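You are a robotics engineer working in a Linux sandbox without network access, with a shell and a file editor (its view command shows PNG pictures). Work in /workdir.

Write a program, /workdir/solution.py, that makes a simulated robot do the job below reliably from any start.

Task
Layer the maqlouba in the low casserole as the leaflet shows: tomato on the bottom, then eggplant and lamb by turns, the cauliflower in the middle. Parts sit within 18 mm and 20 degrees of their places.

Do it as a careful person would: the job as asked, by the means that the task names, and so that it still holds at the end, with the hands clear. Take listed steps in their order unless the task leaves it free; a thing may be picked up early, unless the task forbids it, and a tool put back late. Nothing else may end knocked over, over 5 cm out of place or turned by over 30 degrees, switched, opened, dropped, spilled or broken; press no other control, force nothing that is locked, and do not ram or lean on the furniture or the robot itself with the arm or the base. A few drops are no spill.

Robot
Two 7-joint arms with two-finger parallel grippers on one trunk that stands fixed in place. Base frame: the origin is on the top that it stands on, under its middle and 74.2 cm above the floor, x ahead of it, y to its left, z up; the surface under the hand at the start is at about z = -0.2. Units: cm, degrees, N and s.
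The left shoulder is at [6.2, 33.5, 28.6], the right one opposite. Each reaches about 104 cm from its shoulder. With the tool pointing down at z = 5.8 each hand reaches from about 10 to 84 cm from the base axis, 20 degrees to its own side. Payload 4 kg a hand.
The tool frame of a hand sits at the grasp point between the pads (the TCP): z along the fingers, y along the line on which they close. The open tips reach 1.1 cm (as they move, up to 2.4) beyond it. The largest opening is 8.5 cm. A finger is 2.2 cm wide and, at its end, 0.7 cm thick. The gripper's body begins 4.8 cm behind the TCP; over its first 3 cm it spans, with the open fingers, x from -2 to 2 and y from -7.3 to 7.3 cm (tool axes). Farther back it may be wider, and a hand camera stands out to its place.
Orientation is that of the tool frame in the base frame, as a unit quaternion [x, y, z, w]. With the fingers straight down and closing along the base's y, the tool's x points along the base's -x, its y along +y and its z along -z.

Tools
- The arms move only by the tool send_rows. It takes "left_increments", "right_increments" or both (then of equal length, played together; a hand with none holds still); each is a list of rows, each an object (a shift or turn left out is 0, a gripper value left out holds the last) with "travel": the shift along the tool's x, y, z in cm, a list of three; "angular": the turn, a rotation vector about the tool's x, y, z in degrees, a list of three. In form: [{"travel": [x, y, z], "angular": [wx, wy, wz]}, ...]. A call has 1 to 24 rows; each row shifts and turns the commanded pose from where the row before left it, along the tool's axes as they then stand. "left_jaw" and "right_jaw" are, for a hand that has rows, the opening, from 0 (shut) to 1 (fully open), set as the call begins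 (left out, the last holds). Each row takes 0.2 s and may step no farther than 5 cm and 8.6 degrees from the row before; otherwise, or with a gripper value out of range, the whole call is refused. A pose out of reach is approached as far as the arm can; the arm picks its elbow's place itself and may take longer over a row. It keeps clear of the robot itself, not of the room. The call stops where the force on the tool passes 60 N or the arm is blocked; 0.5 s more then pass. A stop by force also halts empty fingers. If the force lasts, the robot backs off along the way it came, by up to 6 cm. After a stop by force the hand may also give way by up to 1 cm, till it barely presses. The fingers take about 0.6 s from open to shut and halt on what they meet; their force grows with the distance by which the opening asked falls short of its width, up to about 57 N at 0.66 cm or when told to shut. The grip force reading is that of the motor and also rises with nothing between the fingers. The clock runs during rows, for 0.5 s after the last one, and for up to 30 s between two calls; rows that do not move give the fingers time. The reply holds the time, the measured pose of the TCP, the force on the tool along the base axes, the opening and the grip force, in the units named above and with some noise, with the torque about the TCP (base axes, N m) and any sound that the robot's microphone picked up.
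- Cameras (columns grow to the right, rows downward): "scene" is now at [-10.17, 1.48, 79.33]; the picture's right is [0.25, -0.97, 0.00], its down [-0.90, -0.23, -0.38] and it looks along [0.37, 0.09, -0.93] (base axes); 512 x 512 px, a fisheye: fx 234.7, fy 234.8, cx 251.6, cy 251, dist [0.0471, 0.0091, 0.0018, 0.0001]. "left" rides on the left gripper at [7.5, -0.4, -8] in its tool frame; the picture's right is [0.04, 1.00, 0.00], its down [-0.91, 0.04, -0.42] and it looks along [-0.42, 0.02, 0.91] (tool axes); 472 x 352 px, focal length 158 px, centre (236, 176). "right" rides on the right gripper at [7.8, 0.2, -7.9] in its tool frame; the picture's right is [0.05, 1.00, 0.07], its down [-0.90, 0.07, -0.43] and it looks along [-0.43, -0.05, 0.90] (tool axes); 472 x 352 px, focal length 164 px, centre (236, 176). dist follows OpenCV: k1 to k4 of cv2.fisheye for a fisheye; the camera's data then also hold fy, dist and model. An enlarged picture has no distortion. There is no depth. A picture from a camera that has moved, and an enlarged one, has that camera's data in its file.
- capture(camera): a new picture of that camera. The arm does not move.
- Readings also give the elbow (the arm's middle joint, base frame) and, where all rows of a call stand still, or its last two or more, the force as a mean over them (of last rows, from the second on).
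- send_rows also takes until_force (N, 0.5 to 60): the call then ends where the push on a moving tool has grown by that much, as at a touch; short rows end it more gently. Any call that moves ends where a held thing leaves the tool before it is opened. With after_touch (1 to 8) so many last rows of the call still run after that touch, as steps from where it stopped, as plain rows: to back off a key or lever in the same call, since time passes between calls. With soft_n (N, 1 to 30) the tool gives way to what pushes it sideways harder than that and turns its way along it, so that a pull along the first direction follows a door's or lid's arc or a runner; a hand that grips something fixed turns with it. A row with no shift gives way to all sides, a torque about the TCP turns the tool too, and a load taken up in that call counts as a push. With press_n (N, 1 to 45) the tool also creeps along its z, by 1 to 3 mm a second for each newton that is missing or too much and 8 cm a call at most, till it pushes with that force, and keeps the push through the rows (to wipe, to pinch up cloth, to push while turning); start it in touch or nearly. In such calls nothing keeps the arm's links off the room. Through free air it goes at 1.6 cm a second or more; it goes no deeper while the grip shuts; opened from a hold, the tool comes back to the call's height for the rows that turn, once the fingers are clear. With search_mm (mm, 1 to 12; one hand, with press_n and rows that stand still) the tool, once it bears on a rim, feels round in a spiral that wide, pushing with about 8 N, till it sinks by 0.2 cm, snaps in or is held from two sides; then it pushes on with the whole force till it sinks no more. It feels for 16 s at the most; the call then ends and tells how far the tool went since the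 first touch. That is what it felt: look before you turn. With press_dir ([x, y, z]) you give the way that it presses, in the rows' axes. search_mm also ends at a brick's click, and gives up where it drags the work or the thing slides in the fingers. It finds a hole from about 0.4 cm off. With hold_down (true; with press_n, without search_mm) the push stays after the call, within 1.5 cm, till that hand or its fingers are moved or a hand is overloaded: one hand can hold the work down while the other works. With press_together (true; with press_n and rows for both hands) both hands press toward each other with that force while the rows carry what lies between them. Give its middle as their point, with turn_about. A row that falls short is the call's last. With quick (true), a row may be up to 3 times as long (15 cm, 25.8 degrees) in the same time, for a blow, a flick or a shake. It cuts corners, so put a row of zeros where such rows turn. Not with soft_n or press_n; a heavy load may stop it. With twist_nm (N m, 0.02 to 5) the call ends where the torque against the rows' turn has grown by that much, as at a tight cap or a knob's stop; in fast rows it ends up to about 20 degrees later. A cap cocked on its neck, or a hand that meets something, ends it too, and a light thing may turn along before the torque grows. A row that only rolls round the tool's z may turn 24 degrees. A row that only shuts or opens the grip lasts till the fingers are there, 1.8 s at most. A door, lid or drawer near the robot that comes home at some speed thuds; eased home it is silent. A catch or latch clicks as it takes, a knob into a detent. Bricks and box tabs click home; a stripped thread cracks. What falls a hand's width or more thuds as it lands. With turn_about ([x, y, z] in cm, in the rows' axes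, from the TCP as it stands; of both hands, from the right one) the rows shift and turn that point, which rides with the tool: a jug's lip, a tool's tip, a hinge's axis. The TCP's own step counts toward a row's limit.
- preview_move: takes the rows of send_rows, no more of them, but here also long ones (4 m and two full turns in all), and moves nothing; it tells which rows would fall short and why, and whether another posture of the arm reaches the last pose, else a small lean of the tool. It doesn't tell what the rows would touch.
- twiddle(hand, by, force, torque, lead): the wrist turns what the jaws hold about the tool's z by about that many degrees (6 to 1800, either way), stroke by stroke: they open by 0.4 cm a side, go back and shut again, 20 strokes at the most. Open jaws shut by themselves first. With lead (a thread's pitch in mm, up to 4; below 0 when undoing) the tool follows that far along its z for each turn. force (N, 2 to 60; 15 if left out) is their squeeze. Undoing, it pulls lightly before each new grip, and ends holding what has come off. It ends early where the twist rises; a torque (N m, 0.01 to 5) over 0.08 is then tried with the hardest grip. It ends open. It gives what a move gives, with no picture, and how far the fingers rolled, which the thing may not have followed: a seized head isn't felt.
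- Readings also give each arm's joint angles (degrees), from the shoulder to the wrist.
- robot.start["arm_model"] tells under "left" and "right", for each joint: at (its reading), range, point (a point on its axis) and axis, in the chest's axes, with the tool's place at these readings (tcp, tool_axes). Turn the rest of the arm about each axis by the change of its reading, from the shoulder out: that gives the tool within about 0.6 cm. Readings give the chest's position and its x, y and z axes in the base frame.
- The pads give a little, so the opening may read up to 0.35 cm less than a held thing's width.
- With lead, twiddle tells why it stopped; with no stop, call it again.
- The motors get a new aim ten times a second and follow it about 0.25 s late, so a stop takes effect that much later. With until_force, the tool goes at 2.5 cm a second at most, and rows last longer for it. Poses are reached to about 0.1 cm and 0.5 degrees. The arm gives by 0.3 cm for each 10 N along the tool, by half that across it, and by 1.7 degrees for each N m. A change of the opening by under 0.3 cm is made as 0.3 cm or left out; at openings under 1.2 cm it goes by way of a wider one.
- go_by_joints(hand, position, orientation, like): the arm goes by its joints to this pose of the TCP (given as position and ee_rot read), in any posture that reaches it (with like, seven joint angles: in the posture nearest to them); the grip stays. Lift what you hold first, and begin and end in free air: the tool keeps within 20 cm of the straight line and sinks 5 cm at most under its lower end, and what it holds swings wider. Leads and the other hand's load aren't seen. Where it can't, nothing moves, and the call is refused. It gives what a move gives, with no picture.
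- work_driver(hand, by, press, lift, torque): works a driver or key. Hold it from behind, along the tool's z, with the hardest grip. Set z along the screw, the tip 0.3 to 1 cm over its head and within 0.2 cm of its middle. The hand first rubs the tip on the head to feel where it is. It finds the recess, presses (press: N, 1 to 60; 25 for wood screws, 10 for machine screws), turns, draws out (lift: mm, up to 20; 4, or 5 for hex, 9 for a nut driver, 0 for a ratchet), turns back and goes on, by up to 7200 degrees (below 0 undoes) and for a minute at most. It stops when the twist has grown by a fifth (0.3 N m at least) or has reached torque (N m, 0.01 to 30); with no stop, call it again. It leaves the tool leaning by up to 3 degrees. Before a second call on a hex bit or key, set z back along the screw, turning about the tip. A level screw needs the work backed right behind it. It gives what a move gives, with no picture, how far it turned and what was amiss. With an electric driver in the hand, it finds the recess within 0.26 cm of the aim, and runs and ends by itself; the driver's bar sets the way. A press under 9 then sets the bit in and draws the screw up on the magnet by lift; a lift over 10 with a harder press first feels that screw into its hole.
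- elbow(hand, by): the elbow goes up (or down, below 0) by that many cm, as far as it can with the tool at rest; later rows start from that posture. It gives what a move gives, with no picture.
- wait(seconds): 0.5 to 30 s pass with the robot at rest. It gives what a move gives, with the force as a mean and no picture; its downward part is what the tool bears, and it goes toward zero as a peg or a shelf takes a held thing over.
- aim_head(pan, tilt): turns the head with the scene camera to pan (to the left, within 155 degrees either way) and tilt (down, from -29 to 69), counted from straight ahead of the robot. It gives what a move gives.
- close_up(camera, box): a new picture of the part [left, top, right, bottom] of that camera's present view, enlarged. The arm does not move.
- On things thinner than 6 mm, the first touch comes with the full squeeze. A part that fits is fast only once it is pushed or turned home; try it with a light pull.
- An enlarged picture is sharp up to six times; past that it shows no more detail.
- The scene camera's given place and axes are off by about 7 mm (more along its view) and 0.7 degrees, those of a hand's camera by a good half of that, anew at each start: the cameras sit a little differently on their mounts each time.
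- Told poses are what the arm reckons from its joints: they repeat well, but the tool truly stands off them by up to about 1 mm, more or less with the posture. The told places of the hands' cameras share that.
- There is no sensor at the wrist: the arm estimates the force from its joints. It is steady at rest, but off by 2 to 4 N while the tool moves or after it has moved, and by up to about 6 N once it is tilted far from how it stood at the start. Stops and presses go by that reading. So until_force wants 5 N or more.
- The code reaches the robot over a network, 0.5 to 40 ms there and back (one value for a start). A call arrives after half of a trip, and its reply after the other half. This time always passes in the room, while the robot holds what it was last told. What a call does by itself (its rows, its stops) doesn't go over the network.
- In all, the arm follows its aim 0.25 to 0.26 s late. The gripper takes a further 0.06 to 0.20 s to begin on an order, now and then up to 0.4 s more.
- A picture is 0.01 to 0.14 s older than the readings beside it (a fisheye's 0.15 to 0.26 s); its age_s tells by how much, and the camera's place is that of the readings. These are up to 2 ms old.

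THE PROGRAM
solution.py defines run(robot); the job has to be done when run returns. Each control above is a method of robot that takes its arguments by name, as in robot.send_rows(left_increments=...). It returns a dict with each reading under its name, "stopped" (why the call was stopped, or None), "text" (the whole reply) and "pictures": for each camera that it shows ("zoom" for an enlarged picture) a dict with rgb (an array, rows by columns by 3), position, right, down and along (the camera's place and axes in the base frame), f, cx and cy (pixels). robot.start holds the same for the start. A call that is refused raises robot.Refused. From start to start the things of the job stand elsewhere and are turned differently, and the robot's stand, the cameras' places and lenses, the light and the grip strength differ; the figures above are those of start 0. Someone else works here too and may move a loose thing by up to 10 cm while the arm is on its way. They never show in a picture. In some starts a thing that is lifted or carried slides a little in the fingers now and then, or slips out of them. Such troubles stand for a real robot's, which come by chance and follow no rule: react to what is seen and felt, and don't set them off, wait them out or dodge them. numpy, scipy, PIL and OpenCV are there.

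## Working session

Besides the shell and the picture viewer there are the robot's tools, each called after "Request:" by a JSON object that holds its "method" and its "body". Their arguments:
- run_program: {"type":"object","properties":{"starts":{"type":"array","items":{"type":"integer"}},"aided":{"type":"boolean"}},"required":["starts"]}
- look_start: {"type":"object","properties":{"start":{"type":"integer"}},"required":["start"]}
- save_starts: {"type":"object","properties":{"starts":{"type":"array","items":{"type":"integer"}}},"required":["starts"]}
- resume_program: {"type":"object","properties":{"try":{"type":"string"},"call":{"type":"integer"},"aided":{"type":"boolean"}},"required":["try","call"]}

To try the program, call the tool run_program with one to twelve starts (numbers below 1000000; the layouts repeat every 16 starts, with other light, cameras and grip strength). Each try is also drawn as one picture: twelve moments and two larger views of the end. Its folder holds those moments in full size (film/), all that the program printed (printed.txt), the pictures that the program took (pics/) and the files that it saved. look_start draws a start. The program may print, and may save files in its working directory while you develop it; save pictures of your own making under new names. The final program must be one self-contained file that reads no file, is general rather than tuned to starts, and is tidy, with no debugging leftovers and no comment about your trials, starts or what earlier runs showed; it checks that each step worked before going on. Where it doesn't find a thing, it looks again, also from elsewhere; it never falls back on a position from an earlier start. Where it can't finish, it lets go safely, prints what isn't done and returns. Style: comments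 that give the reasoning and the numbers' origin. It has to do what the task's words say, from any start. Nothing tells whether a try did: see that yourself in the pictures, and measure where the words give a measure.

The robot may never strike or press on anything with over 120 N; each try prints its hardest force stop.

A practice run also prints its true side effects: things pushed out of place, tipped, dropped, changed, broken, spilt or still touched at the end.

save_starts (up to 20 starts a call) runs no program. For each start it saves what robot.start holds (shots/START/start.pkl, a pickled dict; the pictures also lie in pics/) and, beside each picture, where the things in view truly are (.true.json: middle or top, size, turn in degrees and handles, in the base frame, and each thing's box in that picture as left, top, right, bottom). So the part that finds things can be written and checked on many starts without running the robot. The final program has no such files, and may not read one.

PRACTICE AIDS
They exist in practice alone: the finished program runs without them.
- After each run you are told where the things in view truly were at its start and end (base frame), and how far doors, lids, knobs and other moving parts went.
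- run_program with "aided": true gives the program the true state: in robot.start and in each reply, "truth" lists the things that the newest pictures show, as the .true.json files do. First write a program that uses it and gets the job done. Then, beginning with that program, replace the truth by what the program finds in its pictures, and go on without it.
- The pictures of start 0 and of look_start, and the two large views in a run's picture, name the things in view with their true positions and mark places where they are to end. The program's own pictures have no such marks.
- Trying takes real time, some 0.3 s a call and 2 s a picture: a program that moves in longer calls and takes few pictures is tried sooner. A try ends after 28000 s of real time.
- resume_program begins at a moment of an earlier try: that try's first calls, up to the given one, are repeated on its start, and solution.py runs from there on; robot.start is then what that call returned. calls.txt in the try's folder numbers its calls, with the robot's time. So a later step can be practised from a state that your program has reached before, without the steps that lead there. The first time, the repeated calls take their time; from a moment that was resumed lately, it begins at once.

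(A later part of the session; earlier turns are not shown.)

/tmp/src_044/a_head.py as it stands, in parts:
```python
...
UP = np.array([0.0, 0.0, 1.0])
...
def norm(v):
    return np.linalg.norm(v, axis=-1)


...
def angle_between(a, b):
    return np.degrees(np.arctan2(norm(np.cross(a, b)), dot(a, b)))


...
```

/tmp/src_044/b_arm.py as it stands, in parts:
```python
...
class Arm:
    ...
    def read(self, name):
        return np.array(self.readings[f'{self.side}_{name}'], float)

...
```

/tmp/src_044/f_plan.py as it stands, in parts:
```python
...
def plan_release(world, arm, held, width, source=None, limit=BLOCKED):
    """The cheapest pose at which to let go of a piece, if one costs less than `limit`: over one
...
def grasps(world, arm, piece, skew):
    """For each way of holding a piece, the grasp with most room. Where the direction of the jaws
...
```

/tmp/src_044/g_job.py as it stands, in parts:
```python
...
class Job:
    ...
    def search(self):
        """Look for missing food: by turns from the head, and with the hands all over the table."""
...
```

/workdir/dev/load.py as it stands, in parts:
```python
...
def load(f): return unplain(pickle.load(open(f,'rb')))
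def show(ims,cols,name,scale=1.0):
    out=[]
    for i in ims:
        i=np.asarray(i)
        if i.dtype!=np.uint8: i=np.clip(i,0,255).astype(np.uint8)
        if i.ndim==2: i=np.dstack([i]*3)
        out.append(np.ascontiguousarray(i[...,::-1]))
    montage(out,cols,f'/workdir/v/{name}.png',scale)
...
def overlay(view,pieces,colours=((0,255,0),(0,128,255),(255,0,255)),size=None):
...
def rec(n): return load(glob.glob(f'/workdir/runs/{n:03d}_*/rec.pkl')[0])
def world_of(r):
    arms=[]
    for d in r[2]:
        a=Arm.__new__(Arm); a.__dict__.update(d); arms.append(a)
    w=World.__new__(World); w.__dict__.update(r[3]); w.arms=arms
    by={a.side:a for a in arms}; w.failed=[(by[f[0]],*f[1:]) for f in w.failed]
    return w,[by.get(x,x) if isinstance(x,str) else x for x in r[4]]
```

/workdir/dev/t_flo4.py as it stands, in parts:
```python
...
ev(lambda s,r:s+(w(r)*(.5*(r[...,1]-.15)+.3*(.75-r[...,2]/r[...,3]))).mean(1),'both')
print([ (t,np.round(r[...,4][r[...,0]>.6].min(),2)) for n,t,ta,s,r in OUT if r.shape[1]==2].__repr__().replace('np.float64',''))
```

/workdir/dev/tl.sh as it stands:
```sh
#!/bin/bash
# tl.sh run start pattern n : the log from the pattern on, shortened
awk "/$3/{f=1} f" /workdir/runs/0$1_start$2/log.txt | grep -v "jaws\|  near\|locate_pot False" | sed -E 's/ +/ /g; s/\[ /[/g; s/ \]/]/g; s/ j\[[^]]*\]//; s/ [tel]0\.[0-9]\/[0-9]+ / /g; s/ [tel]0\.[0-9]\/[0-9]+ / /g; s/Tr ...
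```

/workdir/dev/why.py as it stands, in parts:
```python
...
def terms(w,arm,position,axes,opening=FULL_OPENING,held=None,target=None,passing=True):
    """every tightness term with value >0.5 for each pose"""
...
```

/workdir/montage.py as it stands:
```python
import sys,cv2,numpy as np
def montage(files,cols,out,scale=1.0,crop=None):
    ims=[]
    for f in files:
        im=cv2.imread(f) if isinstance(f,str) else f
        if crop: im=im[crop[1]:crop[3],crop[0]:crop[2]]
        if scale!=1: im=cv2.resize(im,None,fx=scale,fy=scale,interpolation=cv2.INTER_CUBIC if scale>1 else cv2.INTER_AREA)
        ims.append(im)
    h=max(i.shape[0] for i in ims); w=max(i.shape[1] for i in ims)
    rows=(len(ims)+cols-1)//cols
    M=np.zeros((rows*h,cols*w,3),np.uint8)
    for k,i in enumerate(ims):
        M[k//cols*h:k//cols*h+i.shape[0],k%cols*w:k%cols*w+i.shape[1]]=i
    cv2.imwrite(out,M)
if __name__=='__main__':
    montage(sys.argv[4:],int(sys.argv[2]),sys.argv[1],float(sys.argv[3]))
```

```bash
cd /workdir; for d in runs/01[4-9]_* runs/02[0-1]_* runs/026_* runs/028_* runs/029_*; do if grep -q "def treat" $d/solution.py; then echo "== $d"; grep -E "^(lamb|caul)" -A0 $d/log.txt | cut -c1-420; fi; done; cat dev/x_base.py dev/x_grip4.py dev/x_grip5.py | cut -c1-220
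```

```text
== runs/028_start0
caul0 w4.31 d 0.35 up 0.7 20/5 20/5 23/7 20/4 20/5 20/5 20/5 20/6 23/7 20/4 20/5 20/5 20/5 23/7 20/4 20/4 
lamb0 w3.89 d 0.25 up 0.5 12/4 12/5 17/7 9/4 12/4 12/5 Lt1.5 12/2 17/3 12/2 17/3 12/2 17/3 12/2 17/4 12/2 17/3 
lamb1 w3.89 d 0.45 up 0.7 17/10 20/11 20/11 20/11 t1.6 20/13 25/22>20/12 20/13 20/13 20/12 20/12 t1.6 20/12 17/13 20/10>17/12 20/14>17/13 17/14 17/14 setback no path is free
--
lamb2 w3.89 d 0.45 up 1.3 20/11 17/11 20/11>17/11 t1.6 17/13 17/12 20/14 17/14 17/12 17/13 t1.7 17/13 17/15 17/13 20/15 17/13 17/14>20/13 17/11 
== runs/028_start14
lamb1 w4.00 d 0.1 up 0.5 4/2 4/1 4/1 4/1 4/0 4/2 4/2 4/2 4/1 4/0 4/0 4/1 4/2 4/2 4/1 4/1 
lamb0 w4.00 d 0.6 up 0.9 t1.6 33/17 33/20 t1.7 33/18 33/15 t1.4 36/20 t1.6 36/18 t1.7 36/18 36/20 36/19 t1.6 36/17 36/22 t1.6 33/18 t1.4 33/16 36/20 36/21 t1.6 33/18 
lamb2 w4.00 d 0.35 up 0.6 11/18 Lt2.1 33/1 33/1 33/0 33/1 33/0 27/0 27/0 27/1 27/0 27/0 27/0 27/0 27/0 27/0 27/0 
--
caul0 w4.43 d 0.55 up 0.9 31/13 40/28>79/43 54/1 54/0 51/0 51/0 54/0 51/0 51/0 51/0 51/0 51/0 51/0 51/0 51/0 51/0 
== runs/028_start6
lamb2 w3.82 d 0.45 up 1.3 18/15 13/13 13/12 13/11 13/11 13/11 13/15>18/15 13/12 13/16 10/13>13/12 13/15 13/12 13/16 13/15 13/13 13/16 
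--
lamb1 w3.82 d 0.45 up 0.7 18/15 13/13 13/11 13/11 13/11 13/12 13/12 13/12 13/12 13/12 13/11 13/11 13/11 13/12 13/12 13/12 
== runs/028_start8
caul0 w4.30 d 0.55 up 0.9 Lt1.6 55/0 55/0 55/0 57/0 57/0 57/0 57/0 57/0 55/0 57/0 55/0 55/1 55/0 55/0 55/0 57/0 
lamb2 w3.88 d 0.35 up 0.6 27/10 25/6 25/7 27/10 25/6 25/6 27/10 84/35>25/0 32/0 32/0 32/0 32/0 32/0 32/0 32/0 32/0 
lamb0 w3.88 d 0.6 up 0.9 t1.7 52/12 75/57>57/0 57/0 57/0 57/0 57/0 57/0 57/0 57/0 57/0 57/0 57/0 57/0 57/0 57/0 57/0 
--
lamb1 w3.88 d 0.1 up 0.5 8/0 8/0 8/0 8/0 8/0 8/0 8/0 8/0 8/0 13/0>8/0 8/0 8/0 8/0 8/0 8/0 8/0 
== runs/029_start14
== runs/029_start6

import pickle, sys, time, os
def plan_release(*a): return Release(0, None, None)
def run(robot):
    sys.stdout = open('log.txt', 'w', buffering=1); np.set_printoptions(suppress=True, precision=2)
    job = Job(robot); job.prepare(); w = job.world
    T = [t for t in robot.start['truth'] if t['name'].split()[0] in SIZES]
    P = [Piece(t['name'].split()[0], w.pot.scale, np.array(t['centre']) + [0, 0, .08], turn_about(UP, t['yaw']), True) for t in T]
    w.outside = list(P); count = {}
    for p in P: count[p.kind] = p.n = count.get(p.kind, -1) + 1
    for p in sorted(P, key=lambda p: p.centre[1]):
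        if not wanted(p): continue
        try:
            arm = job.arm_for(p.centre); g = plan_grasp(w, arm, p)
            if g is None: continue
            near = g.position + LIFT * g.upward
            job.travel(arm, at_height(near, w.travel_height(arm)), g.axes); arm.go(arm.line(near), g.opening)
            if arm.feel_way_to(g.position) > .3: print("skip", p.kind, p.n, arm.position - g.position); continue
            print(f'\n{p.kind[:4]}{p.n} {arm.side} w{g.width:.2f}', end=' ')
            treat(robot, arm, p, g)
            arm.set_jaws(g.width + 1); arm.go(arm.line(near))
        except Setback as e: print('setback', e)
_grasps = grasps
def grasps(world, arm, piece, skew):
    return [g for g in _grasps(world, arm, piece, skew) if not skew and (piece.kind != 'lamb' or g.width < 4.2)]
def wanted(p): return p.kind in ('lamb', 'cauliflower')
def treat(robot, arm, p, g):
    rng = np.random.default_rng(p.n); low, ax = arm.position.copy(), arm.axes.copy(); R = []
    def tr(): return min((t for t in robot.capture(camera=arm.side)['truth'] if t['name'].startswith(p.kind)), key=lambda t: norm(t['centre'] - arm.position))
    for trial in range(10):
        t = tr(); c = np.array(t['centre'])
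        if norm(c - p.centre) > 1 or t['tilt'] > 8: print('moved'); break
        rot = turn_about(UP, wrap(t['yaw'] - bearing(p.axes[:, 0])) + rng.uniform(-4, 4) if p.kind == 'lamb' else rng.uniform(-12, 12))
        arm.follow(arm.line(at_height(c + rot @ (low - p.centre) + rng.uniform(-.15, .15, 3), low[2]), rot @ ax))
        seq = []; spike = False
        for d in np.arange(0.0 if p.kind == 'lamb' else .03, .7, .05) + rng.uniform(-.02, .02):
            arm.set_jaws(g.width - d + .6)
            s = arm.follow([(arm.position, arm.axes)], g.width - d); a = [d, g.width - arm.opening, arm.grip_force]
            arm.readings = robot.wait(seconds=0.5); a += [g.width - arm.opening, arm.grip_force]; seq.append(a)
            spike = bool(s) or abs(a[1] - a[3]) > .15 or max(a[2], a[4]) > 14
            if spike or (a[2] + a[4]) / 2 > 1.3: break
        print(f'{d*100:.0f}:{a[3]*100:.0f}/{a[4]:.1f}', end='')
        if spike: print('SPIKE', [f'{x[0]*100:.0f}:{x[3]*100:.0f}/{x[2]:.1f},{x[4]:.1f}' for x in seq[-3:]], end=' ')
        here = arm.position.copy(); s = arm.follow(arm.line(here + 5 * UP, step=1.0))
        s = s or arm.follow([(here + [x, y, 5 + z], arm.axes) for x, y, z in ((0, 0, 2.5), (0, 0, 5), (2, 0, 5), (0, 2, 5), (0, 0, 2.5), (0, 0, 0))])
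        t = tr(); dz = (t['centre'] - c - (arm.position - here))[2]
        print(f"<{dz:.1f} T{t['tilt']} F{arm.grip_force:.1f}{' STOP' if s else ''}>" if abs(dz) > .25 or s or t['tilt'] > 4 else '', end=' ')
        R.append((seq, spike, dz, t['tilt'], arm.grip_force))
        arm.follow(arm.line(here + UP), g.width + 1.5 if dz < -2 else None); arm.follow(arm.line(here + (.03 - (dz if dz > -2 else 0)) * UP, step=.3)); arm.set_jaws(g.width + 1.2)
    pickle.dump((p.kind, R), open(f'g_{p.kind}{p.n}.pkl', 'wb'))
def wanted(p): return p.kind in ('tomato', 'eggplant')
def treat(robot, arm, p, g):
    a0, d = {'tomato': ((0, .08), (0, .12), (0, .16), (0, .2), (0, .25), (-.08, .1), (-.08, .14)), 'eggplant': ((-.1, .06), (-.1, .1), (-.05, .12))}[p.kind][p.n]
    print('from', a0, 'd', d, end=' '); bad = 0; out = []
    for rep in range(24):
        arm.set_jaws(g.width + .8); arm.set_jaws(g.width - a0); time.sleep(np.random.rand() * .1)
        t0 = arm.readings['time']; s = arm.follow([(arm.position, arm.axes)], g.width - d)
        a = [bool(s), arm.readings['time'] - t0, g.width - arm.opening, arm.grip_force]
        arm.readings = robot.wait(seconds=0.5); a += [g.width - arm.opening, arm.grip_force]
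        out.append(a); spike = a[0] or abs(a[2] - a[4]) > .15 or max(a[3], a[5]) > 12; bad += spike
        if spike: print(f'[{rep}: {"L" * a[0]} t{a[1]:.1f} {a[2]*100:.0f}/{a[3]:.0f}>{a[4]*100:.0f}/{a[5]:.0f}]', end=' ')
        if bad > 2: break
    o = np.array(out, float); print('n', len(o), 'bad', bad, 'depth', np.percentile(o[:, 4] * 100, (0, 25, 50, 75, 100)).round(), 'F', np.percentile(o[:, 5], (0, 50, 100)).round(1), 't', np.percentile(o[:, 1], (0, 50, 10
```

```bash
cd /workdir; dev/tl.sh 44 103 "stopped in row 17" 30 | tail -n 22 | sed -E 's/ [te]0\.[0-9]\/[0-9]+//g'; echo; dev/tl.sh 44 109 "DROP caul" 50 | sed -E 's/ [tel]0\.[0-9]\/[0-9]+//g' | cut -c1-110
```

```text
 grasp c7.90 w5.0 o5.9 lean9 dir-142
 in pick right 111
~the lamb isn't where it was.
 review 2 l3.4/61! | lamb [37.3 -16.6 1.8] t113 s0.61 err [-0.0 -0.0 0.0] T113
 review 3 l3.3/58! | lamb [37.3 -16.6 1.9] t113 s0.58 err [-0.0 -0. 0.1] T113
 grasp None
 in pick right 114
~no grasp of the lamb has room.
 grasp None
 in pick right 115
~no grasp of the lamb has room.
 grasp None
 in pick left 116
~no grasp of the lamb has room.
 grasp None
 in pick left 117
~no grasp of the lamb has room.
 grasp None
 in pick right 118
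~no grasp of the lamb has room.
 grasp None
 in pick right 119

DROP cauliflower [39.5 -7.4 12.7]
 hand caul [32.3 -15.3 11.5] t0 s0.29 err [-9.7 -10.7 10.9] T158 w0.50 F0.0
 in lay_down left 104
~the cauliflower isn't in the fingers.
 review 2 MISSING | toma [31.0 -8.8 0.3] t0 s0.26 err [-0.0 -0.1 0.1] T0
 review 3 MISSING | lamb [26.6 -16.2 2.4] t0 s0.50 err [0.0 -0.0 0.1] T0
stock Leaflet(foot=array([50.9, -15.2, -0.8]), backward=np.int64(-2)) [-45.9 54.9] c(42,-5)24 l(45,-13)24 l(4,
~no more cauliflower was in sight.
 review 2 MISSING | toma [31.0 -8.7 0.3] t0 s0.24 err [-0.0 -0.0 0.1] T0
 review 3 MISSING | toma [31.0 -8.7 0.3] t0 s0.24 err [-0.0 -0.0 0.1] T0
1215s inspect left caul [42.2 -4.4 1.2] 4 -> caul [42.2 -4.6 1.3] t0 s0.57 err [0.1 -0.0 0.7] T158
 grasp c2.41 w4.1 o5.0 lean15 dir-30
 hand caul [42.3 -4.7 11.4] t0 s0.40 err [0.1 -0.1 0.6] T158 w-0.1 F1.9
 release c1.10 [31.9 -15.3 3.6] lean15
 hand caul [31.9 -15.4 11.3] t0 s0.39 err [0.0 0.2 0.5] T158 w-0.1 F1.7
 release c0.79 [32.3 -15.1 3.8] lean15
 review 2 c0.4/64! | toma [38.8 -17.4 0.3] t0 s0.25 err [0.0 -0.0 0.1] T0
 review 3 c0.4/64! | toma [31.0 -8.7 0.3] t0 s0.24 err [-0.0 -0.0 0.1] T0
 grasp c6.83 w4.1 o5.0 lean45 dir150
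 hand caul [32.1 -15.7 10.4] t152 s0.38 err [-0.0 -0.2 -0.0] T158 w-0.1 F0.9
 release c17.34 [25.9 13.3 3.8] lean71
 hand caul [27.4 15.3 13.6] t39 s0.35 err [-0.1 -0.3 0.2] T44 w-0.1 F1.9
 release c16.28 [25.8 13.2 3.8] lean71
1376s inspect left caul [27.3 15.2 4.7] 4 -> None
1389s inspect left caul [28.7 21.9 0.6] 4 -> caul [28.7 21.9 0.6] t158 s0.51 err [0.0 -0.1 0.1] T158
 grasp c1.56 w4.1 o5.9 lean38 dir-162
 hand caul [28.8 21.8 11.0] t158 s0.32 err [0.2 -0.3 -0.0] T158 w-0.1 F1.6
 release c26.41 [37.5 2.5 5.2] lean80
 hand caul [35.8 1.6 14.0] t40 s0.30 err [0.5 0.3 0.5] T40 w-0.1 F1.8
 release c31.46 [36.5 2.5 4.1] lean15
 hand caul [36.3 2.2 10.9] t135 s0.41 err [-0.0 -0.1 0.2] T135 w-0.1 F1.7
 release c31.13 [36.2 1.9 3.9] lean15
1454s inspect left caul [36. 1.6 2.0] 4 -> caul [35.7 0.9 1.9] t158 s0.49 err [0.0 -0.0 0.1] T158
 grasp c1.43 w4.1 o5.9 lean15 dir162
 in pick left 128
~the cauliflower isn't where it was.
1501s inspect right caul [35.7 0.9 1.9] 4 -> caul [35.6 0.9 1.9] t155 s0.57 err [-0.0 -0.0 0.1] T158
 grasp c1.30 w4.1 o5.9 lean0 dir-34
 hand caul [35.7 0.8 10.8] t155 s0.32 err [0.0 -0.1 0.1] T158 w-0.1 F1.7
 release c31.08 [27.3 4.7 3.9] lean20
 hand caul [26.6 4.6 10.9] t135 s0.25 err [-0.0 -0.2 0.1] T139 w-0.1 F1.3
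 release c30.73 [27.3 4.7 3.9] lean20
1571s inspect right caul [26.6 4.6 2.1] 4 -> caul [26.0 4.6 1.8] t159 s0.53 err [-0.0 -0.0 0.0] T158
 grasp c0.00 w4.1 o5.9 lean0 dir-90
 hand caul [26.0 4.6 11.4] t159 s0.27 err [-0.0 -0.1 0.0] T158 w-0.1 F1.4
 release c31.49 [27.8 15.2 3.5] lean24
 hand caul [27.2 15.3 11.5] t135 s0.28 err [-0.0 -0.1 0.1] T134 w-0.1 F1.1
 release c31.23 [27.9 15.2 3.5] lean24
1653s inspect right caul [27.3 15.2 2.3] 4 -> None
stock Leaflet(foot=array([50.9, -15.2, -0.8]), backward=np.int64(-2)) [-45.9 54.9] c(27,15)41 l(45,-13)24 l(17
```

```bash
cd /workdir; cat dev/load.py; cat > dev/t_stats.py <<'E'
import glob,re,sys,numpy as np
from collections import defaultdict
H=defaultdict(list)
for d in sorted(glob.glob('runs/0*_start*')):
    if int(d[5:8])<38: continue
    try: L=open(d+'/log.txt').read().split('\n')
    except: continue
    for l in L:
        m=re.search(r'hand .*\] (toma|eggp|lamb|caul) .* s([\d.]+) .*err \[(.*?)\] T(\d+) w(.*) F([\d.]+)',l)
        if m:
            e=np.linalg.norm([float(x) for x in m[3].split()])
            H[m[1],e<2.5].append((float(m[2]),float(m[6]),float(m[5])))
for k,v in sorted(H.items()):
    v=np.array(v); print(k,len(v),'score',np.percentile(v[:,0],(0,5,25,50,95,100)).round(2),'F',np.percentile(v[:,1],(0,2,5,25,50,100)).round(1))
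    if k[1]: print('    lowF',sorted([(a,b) for a,b,c in v.tolist() if b<0.7])[:30])
E
python dev/t_stats.py
```

```text
import pickle,sys,os,numpy as np
np.set_printoptions(suppress=True,linewidth=200,precision=2)
G={'__name__':'sol'}
import types
sol=types.ModuleType('sol'); sys.modules['sol']=sol
src=''.join(open('/workdir/src/'+f).read() for f in sorted(os.listdir('/workdir/src')) if f.endswith('.py'))
open('/tmp/sol_all.py','w').write(src)
exec(compile(src,'/tmp/sol_all.py','exec'),sol.__dict__)
globals().update({k:v for k,v in sol.__dict__.items() if not k.startswith('__')})
sys.path.insert(0,'/workdir')
from montage import montage
def unplain(o):
    if isinstance(o,dict) and o.get('isview'): return View(**{k:v for k,v in o.items() if k!='isview'})
    if isinstance(o,dict) and o.get('cls'):
        c=globals()[o['cls']]; return c(**{k:unplain(v) for k,v in o.items() if k in c.__dataclass_fields__})
    if isinstance(o,tuple): return tuple(unplain(v) for v in o)
    if isinstance(o,dict): return {k:unplain(v) for k,v in o.items()}
    if isinstance(o,list): return [unplain(v) for v in o]
    return o
def load(f): return unplain(pickle.load(open(f,'rb')))
def show(ims,cols,name,scale=1.0):
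    out=[]
    for i in ims:
        i=np.asarray(i)
        if i.dtype!=np.uint8: i=np.clip(i,0,255).astype(np.uint8)
        if i.ndim==2: i=np.dstack([i]*3)
        out.append(np.ascontiguousarray(i[...,::-1]))
    montage(out,cols,f'/workdir/v/{name}.png',scale)
import glob
def surveys():
    return [(f.split('/')[-2].split('start')[1],load(f)) for f in sorted(glob.glob('/workdir/runs/*/survey.pkl')) if '010_' not in f]

def overlay(view,pieces,colours=((0,255,0),(0,128,255),(255,0,255)),size=None):
    im=np.ascontiguousarray(view.rgb.copy())
    for p,c in zip(pieces,list(colours)+[colours[-1]]*30):
        if p is None: continue
        for l in outlines(p,view):
            for q in view.project(p.centre+l): cv2.circle(im,(int(q[0]*8),int(q[1]*8)),12,c,-1,cv2.LINE_AA,3)
    if size:
        k=size/max(im.shape[:2]); im=cv2.resize(im,None,fx=k,fy=k,interpolation=cv2.INTER_AREA)
    return im
def rec(n): return load(glob.glob(f'/workdir/runs/{n:03d}_*/rec.pkl')[0])
def world_of(r):
    arms=[]
    for d in r[2]:
        a=Arm.__new__(Arm); a.__dict__.update(d); arms.append(a)
    w=World.__new__(World); w.__dict__.update(r[3]); w.arms=arms
    by={a.side:a for a in arms}; w.failed=[(by[f[0]],*f[1:]) for f in w.failed]
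    return w,[by.get(x,x) if isinstance(x,str) else x for x in r[4]]
('caul', np.False_) 8 score [0.15 0.19 0.27 0.27 0.33 0.34] F [0.  0.  0.  0.  0.  0.1]
('caul', np.True_) 122 score [0.16 0.22 0.3  0.38 0.49 0.61] F [0.5 0.7 0.9 1.4 1.8 8. ]
    lowF [(0.23, 0.5), (0.45, 0.6)]
('eggp', np.False_) 11 score [0.08 0.12 0.16 0.18 0.28 0.3 ] F [0.  0.  0.  0.  0.  0.1]
('eggp', np.True_) 241 score [0.19 0.58 0.7  0.73 0.84 0.87] F [0.4 0.7 0.9 1.3 1.7 5.1]
    lowF [(0.57, 0.6), (0.71, 0.4), (0.72, 0.4), (0.74, 0.4), (0.84, 0.6)]
('lamb', np.False_) 29 score [0.08 0.08 0.13 0.16 0.3  0.32] F [0.  0.  0.  0.  0.1 0.1]
('lamb', np.True_) 240 score [0.19 0.33 0.42 0.47 0.57 0.64] F [0.3 0.5 0.8 1.6 2.  3.9]
    lowF [(0.33, 0.5), (0.36, 0.5), (0.39, 0.3), (0.4, 0.5), (0.42, 0.5), (0.45, 0.5), (0.52, 0.6), (0.54, 0.5)]
('toma', np.False_) 17 score [0.06 0.08 0.1  0.12 0.2  0.21] F [0.  0.  0.  0.  0.1 0.1]
('toma', np.True_) 576 score [0.21 0.55 0.63 0.69 0.79 0.85] F [0.1 0.3 0.4 0.8 1.1 6.9]
    lowF [(0.33, 0.4), (0.44, 0.3), (0.51, 0.6), (0.53, 0.4), (0.56, 0.3), (0.56, 0.4), (0.56, 0.4), (0.56, 0.5), (0.57, 0.6), (0.58, 0.2), (0.58, 0.4), (0.58, 0.5), (0.62, 0.6), (0.62, 0.6), (0.62, 0.6), (0.63, 0.1), (0.63, 0.3), (0.63, 0.4), (0.63, 0.6), (0.63, 0.6), (0.64, 0.3), (0.64, 0.4), (0.64, 0.4), (0.64, 0.4), (0.64, 0.6), (0.65, 0.2), (0.65, 0.4), (0.65, 0.6), (0.66, 0.6), (0.67, 0.3)]
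```

```bash
cd /workdir; for d in runs/02[6-7]_* runs/03[0-7]_*; do if grep -q "def treat" $d/solution.py; then echo "== $d"; grep -E "^(lamb)" $d/log.txt | sed -E 's/ +/ /g' | cut -c1-260; fi; done; python dev/lambstat.py 43 | grep lamb | cut -c1-60
```

```text
== runs/027_start14
lamb1 w5.00 45:Lt1.6 25/0>45/5 76:t1.5 55/15 107:64/34 | 45:39/3 76:t1.5 52/18>55/17 107:64/36 | 
lamb0 w5.00 45:81/40>39/0 76:64/11 | 45:45/0 76:91/0>81/4 | 
lamb2 w5.00 45:72/48>45/0 76:81/0>61/0 107:88/10 138:100/38 | 45:45/0 76:72/0 107:91/13 138:t1.4 100/31 | 
== runs/027_start8
lamb2 w4.86 up 0.32 70:65/0 70:63/1 70:63/1 70:70/2 70:65/1 70:65/1 70:65/1 70:65/0 
lamb0 w3.88 up 0.5 25:20/8 25:15/6 25:25/9 25:20/8 25:15/5 25:20/8 25:15/5 25:25/9 
lamb1 w3.88 up 1.5 25:27/9 25:27/9 25:27/10 25:Lt1.5 27/0 25:27/0 25:27/0 25:27/0 25:27/0 
== runs/031_start13
lamb2 left w3.71 d 0.2 <F3.7>3.6 [ 0. 0. -0.2] T0 > <F4.0>4.0 [ 0. -0.1 -0.2] T0 > n 30 bad 0 depth [12. 12. 15.] F [1.6 2.9 4.5] t [0.9 1. 1.2]
lamb0 left w3.71 d 0.12 <F1.4>1.5 [ 0. 0. -0.1] T0 > <F2.1>1.4 [ 0. 0. -0.2] T0 > n 30 bad 0 depth [4. 4. 6.] F [0.5 1.6 3.6] t [0.8 1. 1.2]
lamb1 left w3.71 d 0.16 <F4.1>3.5 [ 0. 0.2 -0.1] T0 > <F3.5>3.8 [ 0. 0.2 -0.2] T0 > n 30 bad 0 depth [ 6. 6. 12.] F [1.9 3.2 4.5] t [0.9 1. 1.4]
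== runs/031_start14
lamb1 left w3.99 d 0.16 <F2.9>3.2 [ 0. 0.1 -0.1] T0 > <F1.8>1.9 [ 0. 0.1 -0.1] T0 > n 30 bad 0 depth [ 3. 7. 16.] F [1.7 2.8 9.7] t [0.9 1. 1.2]
lamb0 left w3.99 d 0.12 <F0.1>0.0 [ 0. 0. -5.1] T0 > <F0.1>0.0 [ 0. 0. -5.1] T0 > n 30 bad 0 depth [ 7. 7. 16.] F [0. 0. 0.1] t [0.9 1. 1.2]
lamb2 left w3.99 d 0.2 [0: L t2.2 7/0>7/0] <F0.2>0.0 [-0.1 -0.2 -5.1] T0 > <F0.0>0.0 [ 0. -0.1 -5.1] T0 > n 30 bad 1 depth [ 7. 19. 19.] F [0. 0.1 0.4] t [0.9 1. 2.2]
== runs/031_start6
lamb2 left w3.83 d 0.2 <F4.4>4.7 [-0.1 0. -0.1] T0 > [1: t1.0 27/43>3/3] [5: t1.0 24/44>3/3] n 6 bad 2 depth [3. 6. 6.] F [2.6 4.2 5.3] t [0.9 1. 1.2]
lamb1 left w3.83 d 0.16 [0: L t1.5 3/2>3/2] <F2.3>2.4 [ 0. -0.1 0. ] T0 > <F3.3>3.8 [ 0. -0.1 -0.1] T0 > n 30 bad 1 depth [ 3. 4. 11.] F [1.8 2.9 8.7] t [0.8 1. 1.5]
== runs/031_start8
lamb2 left w3.88 d 0.2 <F2.3>2.2 [ 0.1 0. -0.2] T0 > [3: L t1.5 15/0>15/0] <F0.0>0.0 [ 0.1 -0.1 -5.1] T0 > n 30 bad 1 depth [13. 15. 20.] F [0. 0.1 3.3] t [0.9 1. 1.5]
lamb0 right w3.88 d 0.12 <F2.1>2.3 [-0.1 0. -0.2] T1 > <F0.8>0.2 [-0.1 -0.1 -5.2] T0 > n 30 bad 0 depth [ 4. 8. 13.] F [0.1 1. 2.2] t [0.9 1. 1.2]
lamb1 left w3.88 d 0.16 <F1.9>1.6 [-0.1 0. -0.1] T0 > <F0.4>0.1 [-0.2 0. -5.1] T0 > n 30 bad 0 depth [ 8. 13. 15.] F [0.1 1. 2.3] t [0.9 1. 1.4]
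== runs/032_start0
lamb0 right w3.89 16:4/2.1 moved
lamb1 right w3.89 9:4/1.3 13:4/2.4 9:4/1.8 14:4/2.1 12:4/1.2 17:4/2.2 10:4/1.7 13:4/2.4 11:4/1.8 16:4/1.9 
lamb2 left w3.89 moved
== runs/032_start13
lamb2 left w3.71 15:6/2.7 11:6/1.4 15:12/2.4 14:6/2.3 19:12/2.9 13:6/1.9 16:12/3.1 10:6/1.9 16:12/3.4 13:6/1.5 
lamb0 left w3.71 11:4/2.5 7:4/1.6 11:6/2.5 10:4/1.4 5:4/1.4 11:6/2.9 10:4/1.9 14:6/2.5 10:4/1.5 11:6/3.4 
lamb1 left w3.71 9:4/1.3 8:4/1.5 4:4/1.3 14:6/2.5 7:4/2.0 moved
== runs/032_start14
lamb1 left w3.99 14:7/1.8 8:3/1.3 14:7/2.6 9:7/2.0 7:3/1.7 17:7/2.1 moved
lamb0 left w3.99 26:19/1.8 32:23/3.0 26:23/2.1 30:26/3.4 moved
lamb2 left w3.99 0:-4/1.0<-5.0 T0 F0.0> 11:7/2.1<-0.3 T0 F2.0> 15:7/2.7<-0.3 T1 F2.2> -1:-4/1.7<-5.0 T0 F0.1> -1:-10/2.1<-5.0 T0 F0.0> -2:-1/1.7<-5.0 T0 F0.0> moved
== runs/032_start3
lamb2 right w3.86 20:9/2.6 16:9/1.4 20:9/1.9 14:6/1.5 19:9/2.5 13:6/1.6 16:9/2.7 10:6/1.5 11:6/1.2 13:9/2.4 
lamb1 left w3.86 14:6/2.2 8:3/1.5 14:6/1.9 9:3/1.7 17:6/2.3 7:3/1.4 15:6/2.1 8:6/1.8 16:6/2.0 16:6/2.9 
== runs/032_start6
lamb2 left w3.83 10:3/1.9 6:3/1.6 10:3/2.6 14:6/3.1 9:3/1.7 13:6/2.9 11:3/2.2 15:3/2.5 6:3/1.3 13:3/2.8 skip cauliflower 0 [ 0.06 -0.03 0.35]
lamb1 left w3.83 9:3/1.8 13:3/2.6 9:3/1.4 14:3/2.8 7:3/1.9 12:3/2.1 5:3/1.3 13:3/2.6 6:3/1.5 11:3/2.2 
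== runs/032_start8
lamb2 left w3.88 15:13/1.6 21:15/2.3 15:13/2.0 14:8/2.1 9:8/1.5 18:13/2.9 11:8/1.6 20:15/0.1SPIKE ['10:8/0.5,1.2', '15:8/0.9,1.0', '20:15/0.0,0.1'] <-5.0 T0 F0.1> 56:52/2.4 58:52/3.1 
lamb0 right w3.88 11:13/1.4 12:8/1.5 16:13/2.6 15:13/1.5 20:13/2.6 16:13/1.8 20:20/0.0SPIKE ['10:8/1.0,1.2', '15:8/1.3,1.0', '20:20/0.2,0.0'] <-5.0 T0 F0.0> 54:52/2.3 50:48/1.9 56:52/3.3 
lamb1 left w3.88 14:13/1.6 13:13/1.4 19:13/2.9 14:13/2.1 12:8/1.7 17:13/2.3 15:8/1.7 8:8/1.4 16:13/2.9 11:8/2.0 
== runs/033_start8
('lamb', False, False) 21 lost [('043_start103', 2, 1.8), ('
('lamb', False, True) 2 lost [('043_start112', 2, 1.5), ('04
('lamb', True, False) 13 lost [('043_start103', 2, 1.8), ('0
('lamb', True, True) 9 lost [('044_start103', 1, 1.8), ('044
```

```bash
cd /workdir; cat > dev/t_loose.py <<'E'
import glob,re,sys
for d in sorted(glob.glob('runs/0*_start*')):
    if int(d[5:8])<38: continue
    try: L=open(d+'/log.txt').read().split('\n')
    except: continue
    cur=None; G=[]
    for l in L:
        if l.startswith('  grasp c'):
            m=re.search(r'w([\d.]+) o.*lean(\d+).*held\[(.*?)\]',l); cur=dict(w=float(m[1]),lean=int(m[2]),z=float(m[3].split()[2]),J=[0],H=[],lost=0,kind=None,drop=0); G.append(cur)
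        elif cur and l.startswith('  jaws'): cur['J'].append(float(re.search(r'F([\d.]+)',l)[1]))
        elif cur and l.startswith('  hand'):
            cur['kind']=re.search(r'\] (toma|eggp|lamb|caul)',l)[1]; cur['H'].append((float(l.split('F')[-1]),[round(float(x),1) for x in re.search(r'd\[(.*?)\]',l)[1].split()][2]))
        elif cur and l.startswith('DROP'): cur['drop']=1
        elif cur and "isn't in the fingers" in l: cur['lost']=len(cur['H'])
    for n,g in enumerate(G):
        if g['drop'] or not g['H']: continue
        if g['lost']>1 or (g['kind'] in('lamb','caul') and g['lost']!=1 and min(h[0] for h in g['H'])<0.9): print(d[5:],n,g['kind'],g['w'],g['z'],g['J'][-1],g['H'],'LOST'*(g['lost']>0))
E
python dev/t_loose.py
```

```text
038_start12 13 lamb 3.8 1.41 1.3 [(1.2, 0.0), (0.5, 0.0)] 
038_start7 12 lamb 5.0 2.22 1.3 [(0.8, -0.1), (0.7, -0.1)] 
038_start7 14 caul 4.4 1.31 1.0 [(1.3, 0.0), (0.7, -0.0)] 
038_start8 4 toma 5.5 1.89 0.8 [(0.2, 0.0), (0.1, 0.0)] LOST
038_start8 6 toma 5.5 1.85 0.3 [(1.3, -0.0), (0.0, -0.1)] LOST
039_start10 14 caul 3.9 1.37 1.0 [(1.3, 0.0), (1.5, 0.0), (0.6, 0.0), (1.3, -0.0)] 
039_start13 14 caul 4.1 1.11 1.1 [(1.1, 0.0), (0.7, 0.0)] 
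039_start29 13 lamb 4.6 2.51 1.0 [(1.0, -0.1), (0.8, -0.1)] 
039_start6 6 toma 5.4 1.91 1.5 [(0.8, -0.1), (0.1, -0.1)] LOST
039_start6 14 lamb 4.8 2.35 1.2 [(0.8, 0.1), (0.9, -0.0)] 
040_start19 0 toma 5.5 1.63 1.3 [(1.4, 0.3), (0.0, 0.1)] LOST
040_start22 12 lamb 4.8 2.36 1.2 [(1.4, -0.1), (0.6, 0.0)] 
040_start22 13 caul 4.2 1.41 1.5 [(0.7, 0.0), (1.2, 0.0)] 
040_start45 0 toma 5.2 1.92 1.4 [(1.4, 0.6), (0.1, -0.2)] LOST
040_start48 15 lamb 4.3 1.72 1.1 [(1.2, -0.5), (0.5, 0.2)] 
040_start5 11 lamb 3.9 1.38 1.1 [(0.5, 0.1), (0.3, 0.1)] 
040_start5 12 lamb 3.9 1.38 1.0 [(0.5, 0.0), (0.5, -0.0)] 
041_start25 13 caul 4.4 1.33 1.4 [(0.8, 0.0), (1.2, 0.0)] 
041_start28 4 toma 5.4 1.91 1.3 [(1.2, -0.0), (0.1, 0.2)] LOST
041_start28 12 lamb 3.8 2.54 1.1 [(0.7, 0.0), (1.4, 0.0)] 
041_start31 14 caul 4.3 1.16 1.1 [(0.5, -0.0), (1.7, 0.0)] 
042_start100 14 caul 4.4 0.98 1.4 [(0.6, -0.0), (1.1, 0.0)] 
042_start103 10 lamb 5.0 2.23 1.8 [(2.1, -0.0), (0.1, 0.0)] LOST
042_start103 11 lamb 4.0 1.47 2.0 [(0.9, -0.0), (0.7, -0.6)] 
042_start103 26 lamb 5.0 1.08 2.2 [(0.8, 0.0), (1.5, -0.0)] 
043_start103 3 toma 5.6 1.84 1.2 [(1.2, -0.1), (0.1, 0.2)] LOST
043_start103 15 lamb 4.0 1.47 1.8 [(2.0, -0.0), (0.0, -0.6)] LOST
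044_start103 17 lamb 5.0 2.23 2.8 [(3.0, 0.0), (0.0, 0.6)] LOST
044_start111 16 lamb 3.9 1.4 2.7 [(0.5, 0.7), (0.1, -0.0)] LOST
```

```bash
cd /workdir; cat dev/why.py; cat > /tmp/v.py <<'E'
import sys; sys.path.insert(0,'dev')
from load import *
R=load('runs/044_start103/rec.pkl')
ims=[]
for i in (109,113):
    r=R[i]; print(r[0])
    e,v,m,res,pot=r[1]
    for x in v: ims.append(overlay(x,[p for p in res[0] if p.kind=='lamb'],size=400))
show(ims,3,'d')
E
python /tmp/v.py
```

```text
from load import *
import sol
def terms(w,arm,position,axes,opening=FULL_OPENING,held=None,target=None,passing=True):
    """every tightness term with value >0.5 for each pose"""
    out=[]
    for p,a in zip(position,axes):
        log=[]; old=sol.tightness
        def t(v,l,am):
            r=old(v,l,am)
            if np.size(r) and np.max(r)>.5: log.append(f'({l:.3g},{am:.3g})={float(np.ravel(v)[0]):.1f}:{float(np.max(r)):.0f}')
            return r
        sol.tightness=t
        c=w.cost(arm,p[None],a[None],opening,held,target,passing)[0]; sol.tightness=old
        out.append((c,log))
    return out
review
review
```

View /workdir/v/d.png

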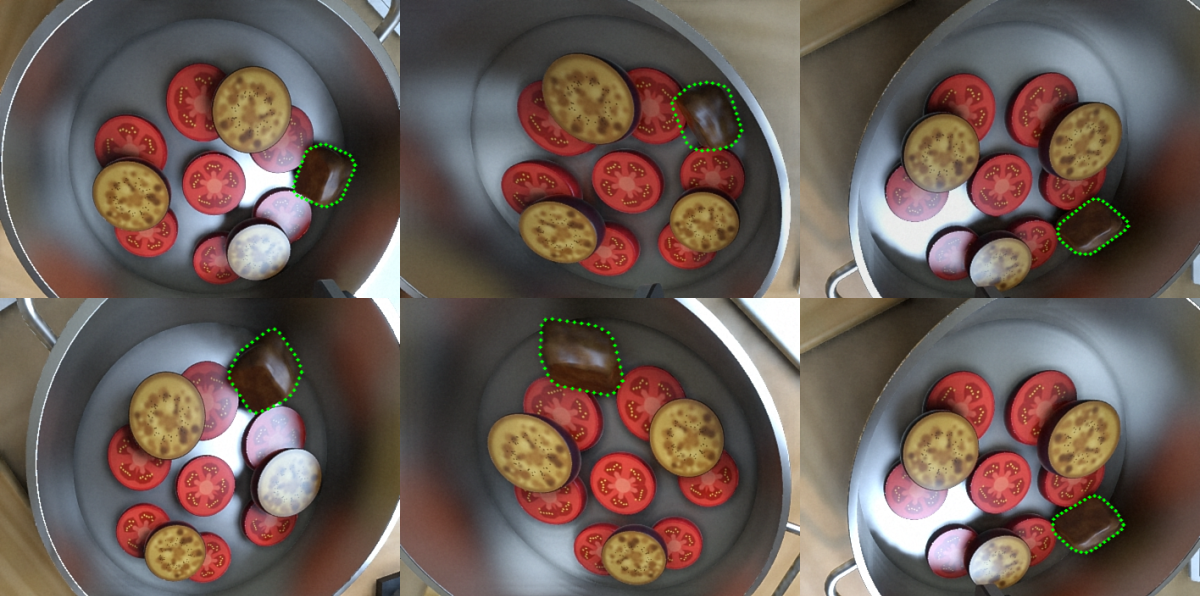

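```bash
cd /workdir; cat > /tmp/v.py <<'E'
import sys; sys.path.insert(0,'dev')
from why import *
R=load('runs/044_start103/rec.pkl')
for i in (114,116):
    w,(arm,p)=world_of(R[i])
    p=[q for q in w.inside if q.kind=='lamb'][0]
    print(arm.side,p.centre,p.axes.round(2).tolist(),w.pot.rim,len(w.clearings))
    for skew in (0,15,-15,30,-30,45):
        g=min(grasps(w,arm,p,skew),key=lambda g:g.cost)
        r=plan_release(w,arm,g.held,g.width,p)
        print(skew,round(g.cost,1),round(g.width,1),'lean',angle_between(g.axes[:,2],-UP).round(),'rel',round(r.cost,1),terms(w,arm,np.array([g.position,g.near]),np.array([g.axes]*2),g.opening,None,p,False))
E
python /tmp/v.py | sed 's/np.float64//g' | cut -c1-260
```

```text
right [ 37.36 -16.6    1.9 ] [[-0.81, -0.03, 0.59], [-0.53, 0.47, -0.71], [-0.25, -0.88, -0.4]] [ 30.44 -10.14   7.89] 11
0 257.9 5.0 lean 17.0 rel 14.6 [((205.0236686597385), ['(100,60)=91.3:1', '(160,95)=160.7:204']), ((253.7025582950044), ['(160,95)=168.2:253'])]
15 402.3 5.0 lean 21.0 rel 15.1 [((397.3351099324983), ['(26.5,31)=26.8:1', '(100,60)=116.3:396']), ((200.78446627586712), ['(26.5,31)=26.5:200'])]
-15 259.0 5.0 lean 27.0 rel 17.3 [((252.01859458682887), ['(160,95)=168.0:252']), ((203.13223476708436), ['(160,95)=160.5:203'])]
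30 298.7 4.3 lean 49.0 rel 15.4 [((295.7848075695402), ['(100,60)=90.3:1', '(160,95)=173.9:295']), ((215.7768294065027), ['(160,95)=162.4:215'])]
-30 276.0 5.0 lean 36.0 rel 14.5 [((271.5576079361223), ['(160,95)=170.7:271']), ((200.65261644278888), ['(160,95)=160.1:201'])]
45 311.9 4.6 lean 50.0 rel 9.3 [((309.0026151842152), ['(160,95)=175.8:309']), ((244.26909641091902), ['(160,95)=166.8:244'])]
left [ 37.36 -16.6    1.9 ] [[-0.81, -0.03, 0.59], [-0.53, 0.47, -0.71], [-0.25, -0.88, -0.4]] [ 30.44 -10.14   7.89] 11
0 276.8 5.0 lean 16.0 rel 15.7 [((273.5214478665617), ['(0.3,1.3)=0.1:273', '(-0.15,0.6)=-0.1:1']), ((0.5313763494730839), ['(0.3,1.3)=0.6:1'])]
15 220.1 5.0 lean 38.0 rel 17.5 [((1.5247727043478476), ['(-0.15,0.6)=-0.1:1']), ((211.13299646114294), ['(0.3,1.3)=0.3:211'])]
-15 369.0 5.0 lean 27.0 rel 17.7 [((150.7015829553477), ['(5,15)=2.7:301']), ((360.49856291030454), ['(5,15)=7.3:1', '(0.3,1.3)=-0.0:360'])]
30 482.0 4.3 lean 22.0 rel 14.4 [((479.7923158705579), ['(0.3,1.3)=-0.2:479']), ((378.56389559841665), ['(72.5,67)=71.4:1', '(0.3,1.3)=-0.1:378'])]
-30 207.1 5.0 lean 21.0 rel 14.4 [((203.45001542519893), ['(160,95)=160.5:203']), ((200.19999035541008), ['(160,95)=160.0:200'])]
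45 509.8 4.6 lean 14.0 rel 14.6 [((508.1471595571939), ['(0.3,1.3)=-0.3:508']), ((445.5341104800842), ['(0.3,1.3)=-0.2:446'])]
```

```bash
cd /workdir; cat dev/dropsim.py; python - <<'E'
import pickle
s=pickle.load(open('shots/2000/start.pkl','rb'))
print(s['arm_model']['left']['range'],s['arm_model']['right']['range'])
E
```

```text
import os; os.environ['OMP_NUM_THREADS']=os.environ['OPENBLAS_NUM_THREADS']='1'
import sys; sys.path.insert(0,'/workdir/dev')
from load import *
import copy,time
ARMS,W=load('/workdir/dev/worlds.pkl')
def make(seed,kind,inside):
    rng=np.random.default_rng(seed); v=copy.deepcopy(W[seed%16]); arms=[]
    for d in copy.deepcopy(ARMS):
        a=Arm.__new__(Arm); a.__dict__.update(d); a.held=None; arms.append(a)
        a.position,a.axes=a.from_polar(np.array([24.,0,24,0,0,0]))
        a.polar=lambda a=a:a.to_polar(a.position,a.axes)
    w=World(arms,v['pot'],v['leaflet']); w.free=v['free']
    order=dict(tomato=0,eggplant=1,lamb=2,cauliflower=3); ps=sorted(v['pieces'],key=lambda p:order[p.kind])
    k=rng.choice([i for i,p in enumerate(ps) if p.kind==kind]); pl=[p for _,p in w.pot.places()]
    idx=[0]+list(1+rng.permutation(6))+list(7+rng.permutation(3))+list(10+rng.permutation(3))+[13]
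    w.inside=[pl[i] for i in idx[:k]]; w.outside=ps[k+1:]
    w.clearings=[p.centre-p.reach(-UP)*UP for p in ps[:k+1] if (p.ledge is None or norm(p.ledge)>2.5) and p.tilt<5]
    src=ps[k]
    for _ in range(5000):
        tip=LAMB_RESTS[rng.choice(6,p=[.1,.25,.25,.3,.05,.05])] if kind=='lamb' else (158,0,0) if kind=='cauliflower' and rng.random()<.6 else (0,0,0)
        p=replace(src,axes=turn_about(UP,rng.uniform(0,360))@turn(tip),ledge=None,fallen=inside)
        edge=heading(np.arange(0.,360,30)); edge=edge*p.reach(edge)[:,None]
        if inside:
            c=w.pot.floor+heading(rng.uniform(0,360))*np.sqrt(rng.random())*11
            if not w.pot.holds(c) or level_distance(c+edge,w.pot.rim).max()>(RIM_RADIUS-.7)*w.pot.scale: continue
            base=w.pot.floor[2]+(kind!='tomato')*1.23*w.pot.scale
            p.centre=at_height(c,base+p.reach(-UP))
            if all(level_distance(c,q.centre)>(q.size[0]+p.size[1])/2 for q in w.inside if q.centre[2]>base): w.inside.append(p); return w,p
        else:
            c=src.centre+rng.random()*(w.pot.rim-src.centre)+rng.normal(size=3)*5
            p.centre=at_height(c,w.pot.table+p.reach(-UP))
            if min(f(p.centre+edge).min() for f in (w.pot.distance,w.leaflet.distance,w.frame_distance))>0.05 and w.leaflet.local(c)[0]<10 and w.depth_in_free(c)>-3 and all(level_distance(c,q.centre)>5.5 for q in w.outside):
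                w.outside.append(p); w.clearings=[q for q in w.clearings if level_distance(q,c)>6]; return w,p
    return None,None
def sim(args,verbose=False):
    seed,kind,inside=args; w,p=make(*args); t=time.time()
    if w is None: return None
    j=Job.__new__(Job); j.world=w; j.arms=w.arms; j.busy=None; log=[f'{seed} {kind[:4]} {"in" if inside else "out"} {p.centre[:2].round()} t{p.tilt:.0f} gaps{np.round([f(p.centre) for f in (lambda c:w.pot.distance(c,False),w.leaflet.distance,w.frame_distance)],1)} n{len(w.clearings)}:']
    def travel(arm,pos,ax): w.route(arm,pos,ax); arm.position,arm.axes=pos,ax
    j.travel=travel
    for it in range(7):
        try:
            arm=j.arm_for(p.centre)
            if p in w.outside:
                vp=w.viewpoints(arm,p.centre,19)
                if not vp: raise Setback('noview')
                arm.position,arm.axes=vp[0]
                if not w.viewpoints(arm,p.centre,19,[vp[0][0]+vp[0][1]@arm.mount.position]): raise Setback('noview2')
            g=plan_grasp(w,arm,p)
            if g is None: raise Setback('None')
        except Setback as e:
            w.failed.append((arm,p.centre,np.zeros((3,3)))); log.append(arm.side[0]+':'+str(e)); 
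            if it>3: break
            continue
        r=plan_release(w,arm,g.held,g.width,p)
        (w.inside if p in w.inside else w.outside).remove(p)
        if not w.pot.holds(p.centre) and p.tilt<5: w.clearings.append(p.centre-p.reach(-UP)*UP)
        q=replace(g.held.moved(r.position,r.axes),fallen=False,measured=True)
        log.append(f'{arm.side[0]}:{g.cost:.0f}+{r.cost:.0f}>t{q.tilt:.0f}')
        arm.position,arm.axes=at_height(r.position,w.travel_height(arm)+2),r.axes
        if w.pot.holds(q.centre): return True,it+1,' '.join(log),time.time()-t
        base=q.centre[2]-q.reach(-UP)
        rests=LAMB_RESTS if kind=='lamb' else ((158,0,0),) if kind=='cauliflower' and q.tilt>48 else ((0,0,0),)
        if kind=='cauliflower' and q.tilt>48: q.axes=turn(unit(swing(UP,q.axes[:,2]))*158)
        else:
            up=max((q.axes@turn(r).T@UP for r in rests),key=lambda u:u[2]); q.axes=turn(swing(up,UP))@q.axes
        q.centre=at_height(q.centre,base+q.reach(-UP)); p=q; w.outside.append(p); w.clearings=[c for c in w.clearings if level_distance(c,p.centre)>6]
    return False,9,' '.join(log),time.time()-t
if __name__=='__main__':
    from multiprocessing import Pool
    kinds=dict(t='tomato',e='eggplant',l='lamb',c='cauliflower')
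    for spec in sys.argv[2:]:
        with Pool(2) as P: R=[r for r in P.map(sim,[(s,kinds[spec[0]],spec[1]=='i') for s in range(int(sys.argv[1]))],1) if r]
        print(spec,sum(r[0] for r in R),'/',len(R),np.bincount([r[1] for r in R]),round(np.mean([r[3] for r in R])),'s',flush=True)
        for r in [r for r in R if r[1]>4][:6]: print('  ',r[2],flush=True)
[[-175.0, 175.0], [-126.0, 126.0], [-175.0, 175.0], [2.0, 145.0], [-175.0, 175.0], [-117.0, 117.0], [-175.0, 175.0]] [[-175.0, 175.0], [-126.0, 126.0], [-175.0, 175.0], [2.0, 145.0], [-175.0, 175.0], [-117.0, 117.0], [-175.0, 175.0]]
```

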